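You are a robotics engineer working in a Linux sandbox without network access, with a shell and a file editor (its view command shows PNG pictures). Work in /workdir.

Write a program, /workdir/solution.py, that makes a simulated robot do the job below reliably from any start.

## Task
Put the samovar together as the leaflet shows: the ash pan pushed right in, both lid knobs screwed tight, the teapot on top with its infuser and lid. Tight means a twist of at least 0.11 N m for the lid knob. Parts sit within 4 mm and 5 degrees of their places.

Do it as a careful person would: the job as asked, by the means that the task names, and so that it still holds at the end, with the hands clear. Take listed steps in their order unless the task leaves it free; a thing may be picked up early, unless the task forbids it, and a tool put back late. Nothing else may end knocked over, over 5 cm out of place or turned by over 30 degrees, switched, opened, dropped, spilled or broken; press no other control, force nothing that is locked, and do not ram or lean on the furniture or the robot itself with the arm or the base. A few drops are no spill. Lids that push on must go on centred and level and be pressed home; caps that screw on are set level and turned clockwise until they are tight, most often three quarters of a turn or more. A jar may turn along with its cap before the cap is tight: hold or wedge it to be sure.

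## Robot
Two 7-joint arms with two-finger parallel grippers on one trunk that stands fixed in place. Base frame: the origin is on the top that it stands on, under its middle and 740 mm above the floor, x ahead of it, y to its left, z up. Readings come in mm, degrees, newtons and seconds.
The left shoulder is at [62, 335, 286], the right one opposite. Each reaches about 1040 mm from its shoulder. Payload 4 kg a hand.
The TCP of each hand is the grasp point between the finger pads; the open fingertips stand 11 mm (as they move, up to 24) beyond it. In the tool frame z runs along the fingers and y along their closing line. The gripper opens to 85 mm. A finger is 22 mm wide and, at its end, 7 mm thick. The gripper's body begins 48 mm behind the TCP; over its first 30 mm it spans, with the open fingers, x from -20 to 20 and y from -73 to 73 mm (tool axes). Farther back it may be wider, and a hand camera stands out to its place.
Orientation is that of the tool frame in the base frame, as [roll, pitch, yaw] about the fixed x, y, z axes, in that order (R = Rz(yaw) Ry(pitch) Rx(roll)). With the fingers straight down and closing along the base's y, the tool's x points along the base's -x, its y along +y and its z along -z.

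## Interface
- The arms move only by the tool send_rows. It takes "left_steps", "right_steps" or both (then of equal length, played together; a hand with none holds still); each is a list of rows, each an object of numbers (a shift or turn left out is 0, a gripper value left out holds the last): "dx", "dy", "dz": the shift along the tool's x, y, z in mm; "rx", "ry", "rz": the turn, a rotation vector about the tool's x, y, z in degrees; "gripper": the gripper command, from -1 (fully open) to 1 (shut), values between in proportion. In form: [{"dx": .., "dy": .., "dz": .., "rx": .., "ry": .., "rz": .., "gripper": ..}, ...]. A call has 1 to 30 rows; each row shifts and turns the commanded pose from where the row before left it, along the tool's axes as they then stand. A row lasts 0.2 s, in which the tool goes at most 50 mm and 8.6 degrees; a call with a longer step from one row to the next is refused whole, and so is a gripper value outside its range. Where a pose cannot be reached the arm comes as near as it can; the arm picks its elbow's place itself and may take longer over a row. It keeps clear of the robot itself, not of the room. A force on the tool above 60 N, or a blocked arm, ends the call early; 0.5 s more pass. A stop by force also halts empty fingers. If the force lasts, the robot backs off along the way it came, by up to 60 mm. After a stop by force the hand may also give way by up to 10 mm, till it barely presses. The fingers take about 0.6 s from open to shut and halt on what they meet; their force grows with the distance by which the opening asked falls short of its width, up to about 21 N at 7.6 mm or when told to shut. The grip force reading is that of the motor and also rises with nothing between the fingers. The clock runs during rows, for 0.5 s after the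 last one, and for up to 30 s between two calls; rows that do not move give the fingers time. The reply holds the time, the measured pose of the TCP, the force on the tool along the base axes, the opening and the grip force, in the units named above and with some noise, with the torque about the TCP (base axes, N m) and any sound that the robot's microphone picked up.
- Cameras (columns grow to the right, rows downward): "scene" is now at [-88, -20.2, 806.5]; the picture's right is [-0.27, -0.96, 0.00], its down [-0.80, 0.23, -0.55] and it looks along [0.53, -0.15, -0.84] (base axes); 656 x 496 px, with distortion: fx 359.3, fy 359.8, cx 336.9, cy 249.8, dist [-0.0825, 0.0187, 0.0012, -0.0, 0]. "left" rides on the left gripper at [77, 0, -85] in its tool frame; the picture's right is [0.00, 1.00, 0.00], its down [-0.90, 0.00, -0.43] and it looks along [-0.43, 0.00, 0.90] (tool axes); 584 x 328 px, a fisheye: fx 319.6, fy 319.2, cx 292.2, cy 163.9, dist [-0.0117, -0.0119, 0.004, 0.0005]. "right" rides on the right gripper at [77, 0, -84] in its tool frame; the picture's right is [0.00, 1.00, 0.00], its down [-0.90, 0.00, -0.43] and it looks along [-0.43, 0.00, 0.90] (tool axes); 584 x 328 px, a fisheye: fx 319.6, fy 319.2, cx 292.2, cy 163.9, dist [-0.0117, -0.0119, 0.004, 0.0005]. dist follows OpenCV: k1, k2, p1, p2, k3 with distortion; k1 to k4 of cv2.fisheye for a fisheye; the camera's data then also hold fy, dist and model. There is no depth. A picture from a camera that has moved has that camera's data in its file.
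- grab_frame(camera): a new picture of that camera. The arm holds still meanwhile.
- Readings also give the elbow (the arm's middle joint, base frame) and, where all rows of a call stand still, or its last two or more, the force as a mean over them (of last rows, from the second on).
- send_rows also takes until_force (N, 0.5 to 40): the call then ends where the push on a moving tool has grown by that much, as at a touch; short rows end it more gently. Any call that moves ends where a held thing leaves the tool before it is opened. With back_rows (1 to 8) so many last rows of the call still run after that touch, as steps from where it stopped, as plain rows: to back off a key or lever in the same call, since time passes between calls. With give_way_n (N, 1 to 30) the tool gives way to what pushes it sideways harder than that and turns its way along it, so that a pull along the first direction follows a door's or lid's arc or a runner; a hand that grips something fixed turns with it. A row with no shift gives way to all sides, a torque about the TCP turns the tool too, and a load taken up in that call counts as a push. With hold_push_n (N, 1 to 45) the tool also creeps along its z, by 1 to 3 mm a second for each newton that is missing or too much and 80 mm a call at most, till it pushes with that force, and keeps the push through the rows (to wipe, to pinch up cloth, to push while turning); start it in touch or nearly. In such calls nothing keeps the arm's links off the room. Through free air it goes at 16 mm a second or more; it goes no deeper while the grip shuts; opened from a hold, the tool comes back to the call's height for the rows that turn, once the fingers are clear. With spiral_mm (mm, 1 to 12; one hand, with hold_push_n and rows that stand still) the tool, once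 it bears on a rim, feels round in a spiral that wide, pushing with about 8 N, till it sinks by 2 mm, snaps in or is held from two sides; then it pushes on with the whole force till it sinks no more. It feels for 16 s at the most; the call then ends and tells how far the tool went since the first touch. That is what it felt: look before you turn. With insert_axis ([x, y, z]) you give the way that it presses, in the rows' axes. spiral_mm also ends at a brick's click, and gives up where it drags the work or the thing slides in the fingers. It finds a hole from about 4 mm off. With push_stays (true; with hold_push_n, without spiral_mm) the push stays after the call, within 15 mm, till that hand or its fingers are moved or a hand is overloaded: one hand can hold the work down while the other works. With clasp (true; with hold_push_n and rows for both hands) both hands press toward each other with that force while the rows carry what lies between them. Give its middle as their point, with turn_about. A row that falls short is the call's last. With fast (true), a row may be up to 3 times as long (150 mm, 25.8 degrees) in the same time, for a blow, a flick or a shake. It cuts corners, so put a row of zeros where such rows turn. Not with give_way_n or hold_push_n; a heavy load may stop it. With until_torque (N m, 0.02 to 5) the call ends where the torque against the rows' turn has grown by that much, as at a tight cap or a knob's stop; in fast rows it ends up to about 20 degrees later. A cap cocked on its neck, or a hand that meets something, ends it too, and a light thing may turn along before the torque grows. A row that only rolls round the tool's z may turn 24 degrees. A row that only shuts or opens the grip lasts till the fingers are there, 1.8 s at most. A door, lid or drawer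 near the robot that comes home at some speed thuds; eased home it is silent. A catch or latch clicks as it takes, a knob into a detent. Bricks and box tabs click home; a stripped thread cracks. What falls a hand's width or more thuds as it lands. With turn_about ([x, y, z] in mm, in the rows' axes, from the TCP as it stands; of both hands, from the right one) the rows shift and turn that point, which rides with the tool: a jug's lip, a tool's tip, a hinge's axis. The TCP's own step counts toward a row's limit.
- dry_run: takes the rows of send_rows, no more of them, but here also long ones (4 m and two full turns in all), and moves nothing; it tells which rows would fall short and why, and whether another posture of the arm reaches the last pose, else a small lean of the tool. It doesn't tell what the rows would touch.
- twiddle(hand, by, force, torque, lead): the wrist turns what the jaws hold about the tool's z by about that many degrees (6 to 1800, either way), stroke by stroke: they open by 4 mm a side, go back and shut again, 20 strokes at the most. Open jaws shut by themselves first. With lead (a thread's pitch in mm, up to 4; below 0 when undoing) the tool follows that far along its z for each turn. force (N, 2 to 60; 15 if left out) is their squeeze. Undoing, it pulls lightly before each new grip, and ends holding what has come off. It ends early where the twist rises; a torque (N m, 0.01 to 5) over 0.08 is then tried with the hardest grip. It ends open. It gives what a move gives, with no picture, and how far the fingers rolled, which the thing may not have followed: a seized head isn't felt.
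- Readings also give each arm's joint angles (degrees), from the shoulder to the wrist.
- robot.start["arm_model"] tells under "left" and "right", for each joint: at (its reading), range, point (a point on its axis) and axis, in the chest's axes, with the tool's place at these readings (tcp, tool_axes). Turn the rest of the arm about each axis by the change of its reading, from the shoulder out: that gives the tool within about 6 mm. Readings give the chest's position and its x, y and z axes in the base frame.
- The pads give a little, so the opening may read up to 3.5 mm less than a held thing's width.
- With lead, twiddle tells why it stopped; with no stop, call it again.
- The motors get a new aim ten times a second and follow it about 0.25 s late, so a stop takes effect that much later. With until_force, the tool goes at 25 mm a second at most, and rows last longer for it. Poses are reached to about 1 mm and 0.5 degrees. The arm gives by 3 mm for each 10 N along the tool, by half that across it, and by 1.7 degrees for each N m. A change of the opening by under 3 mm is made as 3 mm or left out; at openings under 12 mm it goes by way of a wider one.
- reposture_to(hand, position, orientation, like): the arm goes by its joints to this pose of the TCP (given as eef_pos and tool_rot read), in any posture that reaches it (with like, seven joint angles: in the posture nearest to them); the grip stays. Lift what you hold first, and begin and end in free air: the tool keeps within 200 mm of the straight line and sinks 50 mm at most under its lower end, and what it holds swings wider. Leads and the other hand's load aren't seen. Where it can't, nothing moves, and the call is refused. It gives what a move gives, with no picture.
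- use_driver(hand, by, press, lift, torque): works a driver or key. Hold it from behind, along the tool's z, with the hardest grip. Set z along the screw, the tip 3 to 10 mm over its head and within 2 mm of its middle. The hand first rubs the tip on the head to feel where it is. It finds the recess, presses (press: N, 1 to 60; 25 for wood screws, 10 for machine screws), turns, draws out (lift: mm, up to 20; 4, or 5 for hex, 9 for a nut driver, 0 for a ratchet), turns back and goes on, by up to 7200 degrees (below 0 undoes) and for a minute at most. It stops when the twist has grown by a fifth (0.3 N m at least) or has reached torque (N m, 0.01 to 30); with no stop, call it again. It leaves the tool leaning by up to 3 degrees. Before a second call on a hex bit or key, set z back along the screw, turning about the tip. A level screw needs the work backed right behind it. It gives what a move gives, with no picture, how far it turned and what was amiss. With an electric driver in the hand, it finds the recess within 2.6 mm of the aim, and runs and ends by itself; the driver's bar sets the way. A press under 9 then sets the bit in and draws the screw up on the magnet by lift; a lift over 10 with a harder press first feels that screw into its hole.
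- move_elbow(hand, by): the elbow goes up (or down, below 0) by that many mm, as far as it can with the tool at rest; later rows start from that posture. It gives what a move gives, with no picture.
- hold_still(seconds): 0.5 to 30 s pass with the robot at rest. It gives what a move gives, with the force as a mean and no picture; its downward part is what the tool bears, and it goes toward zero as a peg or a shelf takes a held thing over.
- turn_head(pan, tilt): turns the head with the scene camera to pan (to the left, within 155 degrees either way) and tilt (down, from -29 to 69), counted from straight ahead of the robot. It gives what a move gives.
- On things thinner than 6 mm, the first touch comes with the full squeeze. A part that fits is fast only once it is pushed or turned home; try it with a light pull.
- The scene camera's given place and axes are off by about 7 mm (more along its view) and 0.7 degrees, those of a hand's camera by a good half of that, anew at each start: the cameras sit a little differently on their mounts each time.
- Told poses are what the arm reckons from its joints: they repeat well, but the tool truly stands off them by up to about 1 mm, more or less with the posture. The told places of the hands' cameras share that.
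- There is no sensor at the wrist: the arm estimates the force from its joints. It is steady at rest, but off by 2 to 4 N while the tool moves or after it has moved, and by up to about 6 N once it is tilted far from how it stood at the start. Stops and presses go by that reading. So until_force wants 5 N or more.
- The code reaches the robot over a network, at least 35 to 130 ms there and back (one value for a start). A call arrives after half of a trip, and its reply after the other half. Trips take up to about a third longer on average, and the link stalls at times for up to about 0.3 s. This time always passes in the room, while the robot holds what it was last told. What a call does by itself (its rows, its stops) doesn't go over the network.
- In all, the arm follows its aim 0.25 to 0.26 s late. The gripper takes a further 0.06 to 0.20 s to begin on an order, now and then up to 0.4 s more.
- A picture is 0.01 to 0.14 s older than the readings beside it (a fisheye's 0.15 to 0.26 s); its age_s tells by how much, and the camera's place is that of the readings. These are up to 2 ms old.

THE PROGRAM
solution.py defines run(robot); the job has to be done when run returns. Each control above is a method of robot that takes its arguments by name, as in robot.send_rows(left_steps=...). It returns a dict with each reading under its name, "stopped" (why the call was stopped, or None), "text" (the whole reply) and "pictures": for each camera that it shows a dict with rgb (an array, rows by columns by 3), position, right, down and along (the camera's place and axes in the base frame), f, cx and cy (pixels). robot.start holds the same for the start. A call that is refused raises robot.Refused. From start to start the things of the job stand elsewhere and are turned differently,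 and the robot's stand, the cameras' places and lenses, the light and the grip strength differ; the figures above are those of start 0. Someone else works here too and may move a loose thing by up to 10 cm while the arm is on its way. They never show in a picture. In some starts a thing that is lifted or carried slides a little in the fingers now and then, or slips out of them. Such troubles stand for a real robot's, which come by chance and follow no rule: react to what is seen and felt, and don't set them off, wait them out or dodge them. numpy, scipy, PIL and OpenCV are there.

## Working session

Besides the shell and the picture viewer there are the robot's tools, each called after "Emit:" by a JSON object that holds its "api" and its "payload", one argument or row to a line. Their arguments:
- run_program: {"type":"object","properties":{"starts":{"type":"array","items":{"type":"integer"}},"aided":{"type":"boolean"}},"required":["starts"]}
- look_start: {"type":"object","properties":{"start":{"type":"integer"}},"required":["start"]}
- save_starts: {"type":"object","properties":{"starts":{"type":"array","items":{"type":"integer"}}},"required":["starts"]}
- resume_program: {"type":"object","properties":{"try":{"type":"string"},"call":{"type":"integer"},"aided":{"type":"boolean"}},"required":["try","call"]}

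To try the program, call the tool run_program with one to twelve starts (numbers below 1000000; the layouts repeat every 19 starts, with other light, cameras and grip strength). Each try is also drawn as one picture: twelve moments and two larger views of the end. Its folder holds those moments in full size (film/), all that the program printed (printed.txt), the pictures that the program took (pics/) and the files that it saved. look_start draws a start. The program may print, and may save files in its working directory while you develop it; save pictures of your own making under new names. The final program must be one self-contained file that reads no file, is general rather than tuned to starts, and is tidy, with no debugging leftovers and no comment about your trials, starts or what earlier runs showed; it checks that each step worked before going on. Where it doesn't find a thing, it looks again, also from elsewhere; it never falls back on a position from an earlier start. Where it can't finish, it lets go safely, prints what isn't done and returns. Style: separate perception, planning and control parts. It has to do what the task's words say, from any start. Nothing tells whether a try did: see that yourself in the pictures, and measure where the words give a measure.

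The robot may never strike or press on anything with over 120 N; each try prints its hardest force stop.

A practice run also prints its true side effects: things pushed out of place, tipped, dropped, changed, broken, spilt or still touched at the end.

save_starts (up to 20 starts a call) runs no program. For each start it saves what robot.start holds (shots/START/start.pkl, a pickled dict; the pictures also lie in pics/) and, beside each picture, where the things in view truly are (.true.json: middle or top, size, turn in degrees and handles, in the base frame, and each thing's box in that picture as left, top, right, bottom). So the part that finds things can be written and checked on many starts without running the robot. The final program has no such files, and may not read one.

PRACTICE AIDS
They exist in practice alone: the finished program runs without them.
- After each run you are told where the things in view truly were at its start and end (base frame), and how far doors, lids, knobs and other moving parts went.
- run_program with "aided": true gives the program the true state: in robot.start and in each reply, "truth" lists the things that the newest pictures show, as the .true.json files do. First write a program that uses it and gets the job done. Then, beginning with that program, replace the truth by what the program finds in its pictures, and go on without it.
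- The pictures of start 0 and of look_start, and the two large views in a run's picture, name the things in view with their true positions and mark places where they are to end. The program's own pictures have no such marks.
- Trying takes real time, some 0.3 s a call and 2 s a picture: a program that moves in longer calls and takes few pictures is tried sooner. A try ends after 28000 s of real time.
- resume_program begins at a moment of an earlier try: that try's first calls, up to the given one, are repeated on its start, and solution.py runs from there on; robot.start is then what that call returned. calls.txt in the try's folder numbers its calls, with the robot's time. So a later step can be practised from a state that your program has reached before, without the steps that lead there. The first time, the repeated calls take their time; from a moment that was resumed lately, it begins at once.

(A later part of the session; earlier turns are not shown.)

Emit:
{"api": "run_program", "payload": {
  "starts": [2035,2036,2037,2038,2039,2040,2041,2042,2043,2044,2045,2046],
  "aided": true
}}

```text
start 2035: the program ran to its end; ended at 1033 s after 490 calls; force stops 0; side effects: none; picture: runs/055_start2035/film.png
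truly, at the start (base frame, mm): samovar boiler middle [259.0, 102.0, 90.0], turned 33.0 degrees; ash pan middle [594.0, 43.0, 14.0], turned 97.0 degrees; tap handle middle [274.0, -309.0, 24.0], turned 130.0 degrees; charcoal insert middle [465.0, -7.0, 51.0], turned -38.0 degrees; boiler lid middle [108.0, -103.0, 16.0], turned 140.0 degrees; teapot ring middle [508.0, 295.0, 16.0], turned -137.0 degrees; enamel teapot middle [628.0, 424.0, 36.0], turned -148.0 degrees; tea infuser middle [664.0, 152.0, 26.0], turned -110.0 degrees; teapot lid middle [860.0, 164.0, 16.0], turned 142.0 degrees; lid knob middle [379.0, -256.0, 11.0], turned 162.0 degrees; lid knob middle [430.0, -156.0, 11.0], turned -173.0 degrees; samovar leaflet middle [379.0, 507.0, 133.0], turned 50.0 degrees; small parts block middle [321.0, -212.0, 15.0], turned 39.0 degrees
truly, at the end (base frame, mm): samovar boiler middle [254.0, 117.0, 90.0], turned 9.0 degrees; ash pan middle [305.0, 63.0, 29.0], turned 8.0 degrees; tap handle middle [177.0, 105.0, 90.0], turned -171.0 degrees; boiler lid middle [296.0, 123.0, 170.0], turned -171.0 degrees; teapot ring middle [296.0, 123.0, 200.0], turned -173.0 degrees; enamel teapot middle [297.0, 123.0, 246.0], turned 9.0 degrees; tea infuser middle [296.0, 124.0, 268.0], turned -131.0 degrees; teapot lid middle [296.0, 123.0, 303.0], turned 16.0 degrees; lid knob middle [350.0, 132.0, 192.0], turned 167.0 degrees; lid knob middle [242.0, 115.0, 192.0], turned 26.0 degrees; samovar leaflet middle [379.0, 507.0, 133.0], turned 50.0 degrees
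311 the knob is not where it was
490 The samovar is assembled.
490 END real 1976 s

start 2036: the program ran to its end; ended at 910 s after 459 calls; force stops 0; side effects: none; picture: runs/055_start2036/film.png
truly, at the start (base frame, mm): samovar boiler middle [326.0, 169.0, 90.0], turned -50.0 degrees; ash pan middle [579.0, 186.0, 14.0], turned 94.0 degrees; tap handle middle [448.0, -163.0, 24.0], turned 45.0 degrees; charcoal insert middle [580.0, 2.0, 51.0], turned -67.0 degrees; boiler lid middle [174.0, -61.0, 16.0], turned -10.0 degrees; teapot ring middle [397.0, 334.0, 16.0], turned -63.0 degrees; enamel teapot middle [592.0, 421.0, 36.0], turned 142.0 degrees; tea infuser middle [654.0, 254.0, 26.0], turned 46.0 degrees; teapot lid middle [520.0, 315.0, 16.0], turned 166.0 degrees; lid knob middle [358.0, -99.0, 11.0], turned 56.0 degrees; lid knob middle [484.0, 8.0, 11.0], turned 77.0 degrees; samovar leaflet middle [293.0, 567.0, 133.0], turned 61.0 degrees; small parts block middle [409.0, -146.0, 15.0], turned 48.0 degrees
truly, at the end (base frame, mm): samovar boiler middle [338.0, 176.0, 90.0], turned -51.0 degrees; ash pan middle [317.0, 104.0, 30.0], turned -51.0 degrees; tap handle middle [290.0, 236.0, 90.0], turned 129.0 degrees; boiler lid middle [365.0, 144.0, 170.0], turned -52.0 degrees; teapot ring middle [364.0, 142.0, 200.0], turned -99.0 degrees; enamel teapot middle [364.0, 142.0, 246.0], turned -50.0 degrees; tea infuser middle [364.0, 142.0, 268.0], turned 25.0 degrees; teapot lid middle [364.0, 142.0, 303.0], turned 131.0 degrees; lid knob middle [331.0, 188.0, 192.0], turned -143.0 degrees; lid knob middle [398.0, 101.0, 192.0], turned 171.0 degrees; samovar leaflet middle [293.0, 567.0, 133.0], turned 61.0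 degrees
204 (left hand): the held thing left the tool; the comma
276 the knob is not where it was
459 The samovar is assembled.
459 END real 1764 s

start 2037: the program ran to its end; ended at 961 s after 459 calls; force stops 0; side effects: none; picture: runs/055_start2037/film.png
truly, at the start (base frame, mm): samovar boiler middle [325.0, 202.0, 90.0], turned 46.0 degrees; ash pan middle [580.0, 89.0, 14.0], turned -125.0 degrees; tap handle middle [220.0, -15.0, 24.0], turned -149.0 degrees; charcoal insert middle [514.0, -49.0, 51.0], turned -23.0 degrees; boiler lid middle [138.0, -122.0, 16.0], turned 56.0 degrees; teapot ring middle [714.0, 192.0, 16.0], turned 125.0 degrees; enamel teapot middle [638.0, 438.0, 36.0], turned 88.0 degrees; tea infuser middle [504.0, 315.0, 26.0], turned 94.0 degrees; teapot lid middle [812.0, 306.0, 16.0], turned 21.0 degrees; lid knob middle [352.0, 1.0, 27.0], turned -95.0 degrees; lid knob middle [443.0, -16.0, 11.0], turned 41.0 degrees; small parts block middle [349.0, -13.0, 15.0], turned 45.0 degrees; samovar leaflet middle [398.0, 598.0, 133.0], turned 51.0 degrees
truly, at the end (base frame, mm): samovar boiler middle [320.0, 208.0, 90.0], turned 47.0 degrees; ash pan middle [394.0, 198.0, 30.0], turned 47.0 degrees; tap handle middle [267.0, 151.0, 90.0], turned -132.0 degrees; boiler lid middle [349.0, 239.0, 170.0], turned 48.0 degrees; teapot ring middle [349.0, 239.0, 200.0], turned 113.0 degrees; enamel teapot middle [349.0, 240.0, 246.0], turned 48.0 degrees; tea infuser middle [349.0, 239.0, 268.0], turned 82.0 degrees; teapot lid middle [348.0, 239.0, 303.0], turned 9.0 degrees; lid knob middle [386.0, 280.0, 192.0], turned -41.0 degrees; lid knob middle [313.0, 198.0, 192.0], turned -42.0 degrees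; samovar leaflet middle [398.0, 598.0, 133.0], turned 51.0 degrees
283 the knob is not where it was
459 The samovar is assembled.
459 END real 1823 s

start 2038: the program ran to its end; ended at 1292 s after 583 calls; force stops 0; side effects: none; picture: runs/055_start2038/film.png
truly, at the start (base frame, mm): samovar boiler middle [369.0, 15.0, 90.0], turned -73.0 degrees; ash pan middle [427.0, -182.0, 14.0], turned -46.0 degrees; tap handle middle [444.0, -320.0, 24.0], turned 16.0 degrees; charcoal insert middle [233.0, -137.0, 51.0], turned -169.0 degrees; boiler lid middle [49.0, -173.0, 16.0], turned 10.0 degrees; teapot ring middle [596.0, -266.0, 16.0], turned 149.0 degrees; enamel teapot middle [837.0, -145.0, 36.0], turned -44.0 degrees; tea infuser middle [699.0, -94.0, 26.0], turned 2.0 degrees; teapot lid middle [700.0, -279.0, 16.0], turned -56.0 degrees; lid knob middle [224.0, -368.0, 11.0], turned 173.0 degrees; lid knob middle [282.0, -374.0, 11.0], turned -150.0 degrees; samovar leaflet middle [601.0, 294.0, 133.0], turned 1.0 degrees; small parts block middle [213.0, -309.0, 15.0], turned 4.0 degrees
truly, at the end (base frame, mm): samovar boiler middle [382.0, 51.0, 90.0], turned -73.0 degrees; ash pan middle [336.0, -7.0, 29.0], turned -73.0 degrees; tap handle middle [361.0, 124.0, 90.0], turned 107.0 degrees; charcoal insert middle [395.0, 10.0, 141.0], turned -137.0 degrees; boiler lid middle [395.0, 11.0, 170.0], turned 106.0 degrees; teapot ring middle [394.0, 11.0, 200.0], turned -165.0 degrees; enamel teapot middle [866.0, -343.0, 36.0], turned 50.0 degrees; tea infuser middle [699.0, -94.0, 26.0], turned 2.0 degrees; teapot lid middle [700.0, -279.0, 16.0], turned -56.0 degrees; lid knob middle [380.0, 64.0, 192.0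], turned -94.0 degrees; lid knob middle [410.0, -41.0, 192.0], turned -20.0 degrees; samovar leaflet middle [601.0, 294.0, 133.0], turned 1.0 degrees
122 the handle does not sit right
269 (right hand): the held thing left the tool; the comm
382 in row 3 (right hand): the held thing left the tool;
388 there is no way to bring the teapot to its seat
399 the fingers missed the teapot
405 there is no way to bring the teapot to its seat
417 the fingers missed the teapot
423 there is no way to bring the teapot to its seat
435 the fingers missed the teapot
441 there is no way to bring the teapot to its seat
452 the fingers missed the teapot
458 there is no way to bring the teapot to its seat
469 the fingers missed the teapot
475 there is no way to bring the teapot to its seat
487 the fingers missed the teapot
493 there is no way to bring the teapot to its seat
504 the fingers missed the teapot
510 there is no way to bring the teapot to its seat
522 the fingers missed the teapot
528 there is no way to bring the teapot to its seat
539 the fingers missed the teapot
545 there is no way to bring the teapot to its seat
557 the fingers missed the teapot
563 there is no way to bring the teapot to its seat
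575 the fingers missed the teapot
581 there is no way to bring the teapot to its seat
583 Not done: teapot, infuser, potlid
583 END real 2303 s

start 2039: the program ran to its end; ended at 1413 s after 603 calls; force stops 0; side effects: st lid knob0 on the floor; picture: runs/055_start2039/film.png
truly, at the start (base frame, mm): samovar boiler middle [160.0, 114.0, 90.0], turned 13.0 degrees; ash pan middle [469.0, 111.0, 14.0], turned -179.0 degrees; tap handle middle [420.0, -143.0, 24.0], turned -103.0 degrees; charcoal insert middle [348.0, -13.0, 51.0], turned 141.0 degrees; boiler lid middle [23.0, -180.0, 16.0], turned 42.0 degrees; teapot ring middle [602.0, 69.0, 16.0], turned 63.0 degrees; enamel teapot middle [450.0, 283.0, 36.0], turned 40.0 degrees; tea infuser middle [534.0, 198.0, 26.0], turned 62.0 degrees; teapot lid middle [708.0, 308.0, 16.0], turned -33.0 degrees; lid knob middle [219.0, -109.0, 27.0], turned 98.0 degrees; lid knob middle [380.0, -234.0, 11.0], turned 29.0 degrees; small parts block middle [256.0, -114.0, 15.0], turned 14.0 degrees; samovar leaflet middle [374.0, 519.0, 133.0], turned 40.0 degrees
truly, at the end (base frame, mm): samovar boiler middle [241.0, 144.0, 90.0], turned -30.0 degrees; ash pan middle [248.0, 71.0, 30.0], turned -29.0 degrees; tap handle middle [174.0, 183.0, 90.0], turned -30.0 degrees; charcoal insert middle [278.0, 123.0, 141.0], turned 156.0 degrees; boiler lid middle [279.0, 122.0, 170.0], turned 151.0 degrees; teapot ring middle [602.0, 69.0, 16.0], turned 63.0 degrees; enamel teapot middle [450.0, 283.0, 36.0], turned 40.0 degrees; tea infuser middle [534.0, 198.0, 26.0], turned 62.0 degrees; teapot lid middle [708.0, 308.0, 16.0], turned -33.0 degrees; lid knob middle [231.0, 149.0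, 192.0], turned -148.0 degrees; samovar leaflet middle [374.0, 519.0, 133.0], turned 40.0 degrees
188 in row 3 (right hand): the held thing left the tool;
191 the insert slipped out
255 the knob is not where it was
269 (left hand): the held thing left the tool; the comma
352 (left hand): the held thing left the tool; the comma
373 the handle was misjudged; from closer by it sits rig
415 the knob 2 is nowhere on the table
419 the knob 2 is not at its seat
467 the knob 2 is nowhere on the table
471 the knob 2 is not at its seat
516 there is no way to bring the knob 2 to its seat
521 there is no way to bring the knob 2 to its seat
526 there is no way to bring the knob 2 to its seat
531 there is no way to bring the knob 2 to its seat
536 there is no way to bring the knob 2 to its seat
541 there is no way to bring the knob 2 to its seat
546 there is no way to bring the knob 2 to its seat
551 there is no way to bring the knob 2 to its seat
556 there is no way to bring the knob 2 to its seat
561 there is no way to bring the knob 2 to its seat
566 there is no way to bring the knob 2 to its seat
571 there is no way to bring the knob 2 to its seat
576 there is no way to bring the knob 2 to its seat
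581 there is no way to bring the knob 2 to its seat
586 there is no way to bring the knob 2 to its seat
591 there is no way to bring the knob 2 to its seat
596 there is no way to bring the knob 2 to its seat
601 there is no way to bring the knob 2 to its seat
603 Not done: knob 2, ring, teapot, infuser, potlid
603 END real 2479 s

start 2040: the program ran to its end; ended at 1041 s after 504 calls; force stops 0; side effects: none; picture: runs/055_start2040/film.png
truly, at the start (base frame, mm): samovar boiler middle [396.0, 111.0, 90.0], turned -136.0 degrees; ash pan middle [628.0, 140.0, 14.0], turned 49.0 degrees; tap handle middle [268.0, -232.0, 24.0], turned -136.0 degrees; charcoal insert middle [306.0, 201.0, 51.0], turned 58.0 degrees; boiler lid middle [153.0, -98.0, 16.0], turned 78.0 degrees; teapot ring middle [212.0, 184.0, 16.0], turned -136.0 degrees; enamel teapot middle [584.0, 487.0, 36.0], turned -2.0 degrees; tea infuser middle [603.0, 281.0, 26.0], turned -14.0 degrees; teapot lid middle [837.0, 385.0, 16.0], turned -161.0 degrees; lid knob middle [448.0, -136.0, 11.0], turned -119.0 degrees; lid knob middle [498.0, -30.0, 11.0], turned -11.0 degrees; samovar leaflet middle [372.0, 596.0, 133.0], turned 58.0 degrees; small parts block middle [379.0, -135.0, 15.0], turned 48.0 degrees
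truly, at the end (base frame, mm): samovar boiler middle [356.0, 105.0, 90.0], turned -111.0 degrees; ash pan middle [284.0, 87.0, 29.0], turned -111.0 degrees; tap handle middle [384.0, 178.0, 90.0], turned -111.0 degrees; boiler lid middle [341.0, 65.0, 170.0], turned 68.0 degrees; teapot ring middle [342.0, 66.0, 200.0], turned -173.0 degrees; enamel teapot middle [343.0, 66.0, 246.0], turned -111.0 degrees; tea infuser middle [342.0, 65.0, 268.0], turned -65.0 degrees; teapot lid middle [341.0, 66.0, 303.0], turned 148.0 degrees; lid knob middle [321.0, 14.0, 192.0], turned -66.0 degrees; lid knob middle [362.0, 116.0, 192.0], turned -37.0 degrees; samovar leaflet middle [372.0, 596.0, 133.0], turned 58.0 degrees
504 The samovar is assembled.
504 END real 2016 s

start 2041: the program ran to its end; ended at 941 s after 442 calls; force stops 0; side effects: none; picture: runs/055_start2041/film.png
truly, at the start (base frame, mm): samovar boiler middle [324.0, 82.0, 90.0], turned 41.0 degrees; ash pan middle [505.0, 77.0, 14.0], turned -45.0 degrees; tap handle middle [333.0, -284.0, 24.0], turned 103.0 degrees; charcoal insert middle [343.0, -86.0, 51.0], turned 74.0 degrees; boiler lid middle [126.0, -138.0, 16.0], turned -105.0 degrees; teapot ring middle [470.0, 252.0, 16.0], turned -10.0 degrees; enamel teapot middle [626.0, 421.0, 36.0], turned 3.0 degrees; tea infuser middle [561.0, 171.0, 26.0], turned -3.0 degrees; teapot lid middle [800.0, 300.0, 16.0], turned 62.0 degrees; lid knob middle [361.0, -237.0, 11.0], turned 159.0 degrees; lid knob middle [485.0, -167.0, 11.0], turned -70.0 degrees; samovar leaflet middle [341.0, 510.0, 133.0], turned 48.0 degrees; small parts block middle [362.0, -171.0, 15.0], turned 44.0 degrees
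truly, at the end (base frame, mm): samovar boiler middle [322.0, 90.0, 90.0], turned 42.0 degrees; ash pan middle [395.0, 73.0, 30.0], turned 42.0 degrees; tap handle middle [266.0, 38.0, 90.0], turned -137.0 degrees; boiler lid middle [355.0, 119.0, 170.0], turned -136.0 degrees; teapot ring middle [353.0, 119.0, 200.0], turned -58.0 degrees; enamel teapot middle [353.0, 118.0, 246.0], turned 42.0 degrees; tea infuser middle [353.0, 118.0, 268.0], turned -21.0 degrees; teapot lid middle [353.0, 118.0, 303.0], turned 0.0 degrees; lid knob middle [316.0, 81.0, 192.0], turned -86.0 degrees; lid knob middle [395.0, 158.0, 192.0], turned -70.0 degrees; samovar leaflet middle [341.0, 510.0, 133.0], turned 48.0 degrees
71 the pan lies otherwise than planned
442 The samovar is assembled.
442 END real 1868 s

start 2042: the program ran to its end; ended at 918 s after 453 calls; force stops 0; side effects: none; picture: runs/055_start2042/film.png
truly, at the start (base frame, mm): samovar boiler middle [305.0, 43.0, 90.0], turned -69.0 degrees; ash pan middle [541.0, 54.0, 14.0], turned -82.0 degrees; tap handle middle [230.0, -86.0, 24.0], turned 143.0 degrees; charcoal insert middle [413.0, -110.0, 51.0], turned -40.0 degrees; boiler lid middle [73.0, -161.0, 16.0], turned -48.0 degrees; teapot ring middle [518.0, 261.0, 16.0], turned 18.0 degrees; enamel teapot middle [725.0, 276.0, 36.0], turned -99.0 degrees; tea infuser middle [695.0, 70.0, 26.0], turned 148.0 degrees; teapot lid middle [825.0, 178.0, 16.0], turned -142.0 degrees; lid knob middle [399.0, -244.0, 11.0], turned 35.0 degrees; lid knob middle [514.0, -124.0, 11.0], turned -64.0 degrees; small parts block middle [338.0, -213.0, 15.0], turned 39.0 degrees; samovar leaflet middle [382.0, 481.0, 133.0], turned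 28.0 degrees
truly, at the end (base frame, mm): samovar boiler middle [315.0, 45.0, 90.0], turned -69.0 degrees; ash pan middle [273.0, -17.0, 30.0], turned -70.0 degrees; tap handle middle [287.0, 117.0, 90.0], turned 111.0 degrees; boiler lid middle [329.0, 5.0, 170.0], turned -71.0 degrees; teapot ring middle [331.0, 4.0, 200.0], turned -23.0 degrees; enamel teapot middle [331.0, 4.0, 246.0], turned -70.0 degrees; tea infuser middle [331.0, 5.0, 268.0], turned 123.0 degrees; teapot lid middle [332.0, 4.0, 303.0], turned 93.0 degrees; lid knob middle [347.0, -47.0, 192.0], turned -129.0 degrees; lid knob middle [311.0, 57.0, 192.0], turned -124.0 degrees; samovar leaflet middle [382.0, 481.0, 133.0], turned 28.0 degrees
422 in row 3 (left hand): the held thing left the tool; 
428 there is no way to bring the potlid to its seat
453 The samovar is assembled.
453 END real 1914 s

start 2043: the program ran to its end; ended at 951 s after 475 calls; force stops 0; side effects: none; picture: runs/055_start2043/film.png
truly, at the start (base frame, mm): samovar boiler middle [388.0, 167.0, 90.0], turned 55.0 degrees; ash pan middle [636.0, 157.0, 14.0], turned 23.0 degrees; tap handle middle [536.0, 97.0, 24.0], turned -161.0 degrees; charcoal insert middle [255.0, 53.0, 51.0], turned -17.0 degrees; boiler lid middle [115.0, -106.0, 16.0], turned -152.0 degrees; teapot ring middle [537.0, 321.0, 16.0], turned -83.0 degrees; enamel teapot middle [635.0, 601.0, 36.0], turned 62.0 degrees; tea infuser middle [642.0, 443.0, 26.0], turned 79.0 degrees; teapot lid middle [792.0, 409.0, 16.0], turned -57.0 degrees; lid knob middle [426.0, -138.0, 11.0], turned -76.0 degrees; lid knob middle [476.0, -75.0, 11.0], turned -92.0 degrees; samovar leaflet middle [366.0, 616.0,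 133.0], turned 58.0 degrees; small parts block middle [388.0, -103.0, 15.0], turned 49.0 degrees
truly, at the end (base frame, mm): samovar boiler middle [404.0, 161.0, 90.0], turned 80.0 degrees; ash pan middle [472.0, 192.0, 30.0], turned 80.0 degrees; tap handle middle [391.0, 85.0, 90.0], turned -100.0 degrees; boiler lid middle [411.0, 202.0, 170.0], turned -99.0 degrees; teapot ring middle [411.0, 204.0, 200.0], turned -107.0 degrees; enamel teapot middle [411.0, 203.0, 246.0], turned 80.0 degrees; tea infuser middle [411.0, 204.0, 268.0], turned 52.0 degrees; teapot lid middle [411.0, 203.0, 303.0], turned -112.0 degrees; lid knob middle [402.0, 148.0, 192.0], turned -51.0 degrees; lid knob middle [420.0, 256.0, 192.0], turned 144.0 degrees; samovar leaflet middle [366.0, 616.0, 133.0], turned 58.0 degrees
475 The samovar is assembled.
475 END real 1888 s

start 2044: the program ran to its end; ended at 1079 s after 530 calls; force stops 0; side effects: none; picture: runs/055_start2044/film.png
truly, at the start (base frame, mm): samovar boiler middle [421.0, 38.0, 90.0], turned 139.0 degrees; ash pan middle [504.0, 187.0, 14.0], turned 28.0 degrees; tap handle middle [335.0, -107.0, 24.0], turned 172.0 degrees; charcoal insert middle [172.0, 135.0, 51.0], turned 79.0 degrees; boiler lid middle [106.0, -140.0, 16.0], turned 112.0 degrees; teapot ring middle [258.0, 170.0, 16.0], turned -177.0 degrees; enamel teapot middle [598.0, 431.0, 36.0], turned 139.0 degrees; tea infuser middle [647.0, 277.0, 26.0], turned 170.0 degrees; teapot lid middle [816.0, 236.0, 16.0], turned -3.0 degrees; lid knob middle [347.0, -255.0, 27.0], turned -54.0 degrees; lid knob middle [475.0, -145.0, 11.0], turned -115.0 degrees; small parts block middle [356.0, -215.0, 15.0], turned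 57.0 degrees; samovar leaflet middle [274.0, 537.0, 133.0], turned 26.0 degrees
truly, at the end (base frame, mm): samovar boiler middle [416.0, 31.0, 90.0], turned 139.0 degrees; tap handle middle [474.0, -20.0, 90.0], turned 139.0 degrees; boiler lid middle [385.0, 59.0, 170.0], turned 138.0 degrees; teapot ring middle [387.0, 58.0, 200.0], turned 172.0 degrees; enamel teapot middle [388.0, 59.0, 246.0], turned 138.0 degrees; tea infuser middle [386.0, 58.0, 268.0], turned 126.0 degrees; teapot lid middle [386.0, 58.0, 303.0], turned 157.0 degrees; lid knob middle [344.0, 96.0, 192.0], turned -73.0 degrees; lid knob middle [426.0, 23.0, 192.0], turned -58.0 degrees; samovar leaflet middle [274.0, 537.0, 133.0], turned 26.0 degrees
140 (left hand): the held thing left the tool; the comma
277 the knob is not where it was
443 (left hand): the held thing left the tool; the comma
448 there is no way to bring the potlid to its seat
530 The samovar is assembled.
530 END real 2003 s

start 2045: the program ran to its end; ended at 986 s after 493 calls; force stops 0; side effects: none; picture: runs/055_start2045/film.png
truly, at the start (base frame, mm): samovar boiler middle [363.0, 177.0, 90.0], turned -47.0 degrees; ash pan middle [572.0, 60.0, 14.0], turned 76.0 degrees; tap handle middle [236.0, 10.0, 24.0], turned -7.0 degrees; charcoal insert middle [345.0, 22.0, 51.0], turned 145.0 degrees; boiler lid middle [72.0, -139.0, 16.0], turned -125.0 degrees; teapot ring middle [153.0, 192.0, 16.0], turned -20.0 degrees; enamel teapot middle [511.0, 316.0, 36.0], turned -49.0 degrees; tea infuser middle [564.0, 203.0, 26.0], turned -136.0 degrees; teapot lid middle [707.0, 425.0, 16.0], turned 155.0 degrees; lid knob middle [364.0, -248.0, 11.0], turned -74.0 degrees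; lid knob middle [398.0, -144.0, 11.0], turned -40.0 degrees; samovar leaflet middle [361.0, 496.0, 133.0], turned 44.0 degrees; small parts block middle [298.0, -198.0, 15.0], turned 43.0 degrees
truly, at the end (base frame, mm): samovar boiler middle [417.0, 218.0, 90.0], turned -82.0 degrees; ash pan middle [362.0, 167.0, 29.0], turned -81.0 degrees; tap handle middle [406.0, 294.0, 90.0], turned 99.0 degrees; boiler lid middle [422.0, 177.0, 170.0], turned -83.0 degrees; teapot ring middle [420.0, 177.0, 200.0], turned -48.0 degrees; enamel teapot middle [420.0, 177.0, 246.0], turned -83.0 degrees; tea infuser middle [421.0, 176.0, 268.0], turned -144.0 degrees; teapot lid middle [421.0, 176.0, 303.0], turned 118.0 degrees; lid knob middle [429.0, 122.0, 192.0], turned 136.0 degrees; lid knob middle [415.0, 231.0, 192.0], turned 63.0 degrees; samovar leaflet middle [361.0, 496.0, 133.0], turned 44.0 degrees
493 The samovar is assembled.
493 END real 1912 s

start 2046: the program ran to its end; ended at 1191 s after 578 calls; force stops 0; side effects: none; picture: runs/055_start2046/film.png
truly, at the start (base frame, mm): samovar boiler middle [479.0, 126.0, 90.0], turned 4.0 degrees; ash pan middle [443.0, 273.0, 14.0], turned -62.0 degrees; tap handle middle [552.0, 253.0, 24.0], turned 89.0 degrees; charcoal insert middle [718.0, 200.0, 51.0], turned -165.0 degrees; boiler lid middle [895.0, 110.0, 16.0], turned -143.0 degrees; teapot ring middle [285.0, 291.0, 16.0], turned 91.0 degrees; enamel teapot middle [273.0, 58.0, 36.0], turned 75.0 degrees; tea infuser middle [269.0, 197.0, 26.0], turned -96.0 degrees; teapot lid middle [156.0, 253.0, 16.0], turned 0.0 degrees; lid knob middle [681.0, 435.0, 11.0], turned 124.0 degrees; lid knob middle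 [620.0, 393.0, 11.0], turned 110.0 degrees; samovar leaflet middle [324.0, -191.0, 133.0], turned -172.0 degrees
truly, at the end (base frame, mm): samovar boiler middle [452.0, 100.0, 90.0], turned 31.0 degrees; ash pan middle [520.0, 69.0, 30.0], turned 31.0 degrees; tap handle middle [386.0, 60.0, 90.0], turned 31.0 degrees; boiler lid middle [490.0, 123.0, 170.0], turned -153.0 degrees; teapot ring middle [490.0, 122.0, 200.0], turned 150.0 degrees; enamel teapot middle [489.0, 122.0, 246.0], turned 31.0 degrees; tea infuser middle [489.0, 122.0, 268.0], turned 32.0 degrees; teapot lid middle [490.0, 122.0, 303.0], turned 116.0 degrees; lid knob middle [539.0, 148.0, 192.0], turned 3.0 degrees; lid knob middle [441.0, 98.0, 192.0], turned -31.0 degrees; samovar leaflet middle [324.0, -191.0, 133.0], turned -172.0 degrees
393 (left hand): the held thing left the tool; the comma
456 (left hand): the held thing left the tool; the comma
551 (left hand): the held thing left the tool; the comma
578 The samovar is assembled.
578 END real 2210 s
```

```bash
cd /workdir; wc -l src/*.py; ls runs | tail -15; W=220 dev/log 055_start2038 370 430
```

```text
   110 src/a_base.py
   170 src/b_shape.py
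   284 src/c_parts.py
   213 src/d_body.py
   237 src/e_camera.py
   478 src/f_vision.py
   287 src/f_watch.py
   450 src/g_plan.py
    94 src/h_control.py
   672 src/i_job.py
  2995 total
054_start2032
054_start2033
054_start2034
055_start2035
055_start2036
055_start2037
055_start2038
055_start2039
055_start2040
055_start2041
055_start2042
055_start2043
055_start2044
055_start2045
055_start2046
[370 t812] samovar moved [1.18 0.53 -0.25] 0.72/0.86/0.85 <boiler [0.8 -0.7 -0.] yaw -0.7 tilt 0.0/0> <lid est-true [0.6 0.8 0.1] yaw -0.1 tilt 0.0/0>
[370 t812] inspect ring None off [-0.89 -0.19 0. -0. 0. 0.] 0.98/0.68/0.60 1.00/0.63/0.70 <ring [0.2 -0.2 0.] yaw - tilt 0.0/0>
[370 t812] STATE teapot
[371 t812] TAKE teapot right seat lean 30 w 51.6 cost 29 [27. 54. 12. 58. 11. 44. -43.] [64. 28. 0. 75. 28. 88. -112.]
[376 t821] send right at [817.1 -139.5 104.] err [0.2 0.2 -0.2] F [-1.4 -0.6 -0.3] op 65.6 
[377 t821] measure teapot [837.3 -144.1 35.7] 1.00/0.83/0.98 1.00/0.68/0.97 <teapot [0.3 0.9 -0.3] yaw 0.5 tilt 0.0/0>
[379 t823] send right at [830.8 -142.8 80.2] err [0.3 0.3 0.3] F [-1.7 0.2 -0.5] op 65.6 
[382 t828] send right at [830.8 -142.7 150.2] err [0.3 0.4 0.3] F [0.6 -0.1 -0.6] op 0.0 stopped in row 3 (right hand): the held thing left the tool; the comma 
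[382 t828] Trouble: stopped in row 3 (right hand): the held thing left the tool; the commanded pose is now the measured one
[383 t828] send right at [830.7 -143. 150.2] err [0.2 0.1 0.3] F [0.6 -0.2 -0.6] op 0.0 stopped in row 1 (right hand): the held thing left the tool; the comma 
[383 t828] STATE teapot
[384 t828] review scene changed ['teapot 167'] missing []
[384 t828] LOOK AT [777.43 -299.49 35.65]
[388 t839] Trouble: there is no way to bring the teapot to its seat
[388 t839] STATE teapot
[389 t839] TAKE teapot right table [527. -240.] lean -170 w 48.2 cost 97 [1. 52. -0. 52. -3. 64. 15.] [-15. 49. 0. 86. -44. 80. -138.]
[394 t857] send right at [767. -300.8 118.1] err [0.6 0.3 0.] F [-1.4 1.3 -1.6] op 62.8 
[395 t857] measure teapot [775.7 -298.5 39.9] 1.00/0.72/0.81 1.00/0.63/0.75 
[397 t860] send right at [773.3 -298.5 92.4] err [0.1 0.1 -0.] F [-0.5 2.6 -1.6] op 62.8 
[399 t863] Trouble: the fingers missed the teapot
[400 t864] STATE teapot
[401 t864] review scene changed ['teapot 18'] missing []
[401 t864] LOOK AT [784.32 -314.32 35.65]
[405 t874] Trouble: there is no way to bring the teapot to its seat
[405 t874] STATE teapot
[406 t874] TAKE teapot right table [527. -240.] lean -170 w 48.2 cost 99 [0. 53. -0. 50. -2. 66. 16.] [-15. 49. 0. 86. -44. 80. -138.]
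[412 t905] send right at [774.2 -314.3 116.5] err [-0.3 -0.3 -0.1] F [-1.1 -0.6 -2.] op 62.4 
[413 t905] measure teapot [783.4 -313.7 36.7] 1.00/0.66/0.81 1.00/0.67/0.75 <teapot [0.4 -0.7 0.7] yaw -0.0 tilt 177.6/180>
[415 t908] send right at [780.5 -311.9 88.8] err [0.1 0.4 -0.3] F [-0.3 0.5 0.] op 62.4 
[417 t911] Trouble: the fingers missed the teapot
[418 t913] STATE teapot
[419 t913] review scene changed ['teapot 26'] missing []
[419 t913] LOOK AT [795.16 -337.37 35.65]
[423 t923] Trouble: there is no way to bring the teapot to its seat
[423 t923] STATE teapot
[424 t923] TAKE teapot right table [527. -240.] lean -170 w 48.2 cost 101 [-2. 57. -0. 41. -3. 72. 15.] [-15. 49. 0. 86. -44. 80. -138.]
[430 t957] send right at [786.4 -337.5 115.] err [-0.4 0.2 -0.7] F [-0.6 -0.4 -1.2] op 62.8 
```

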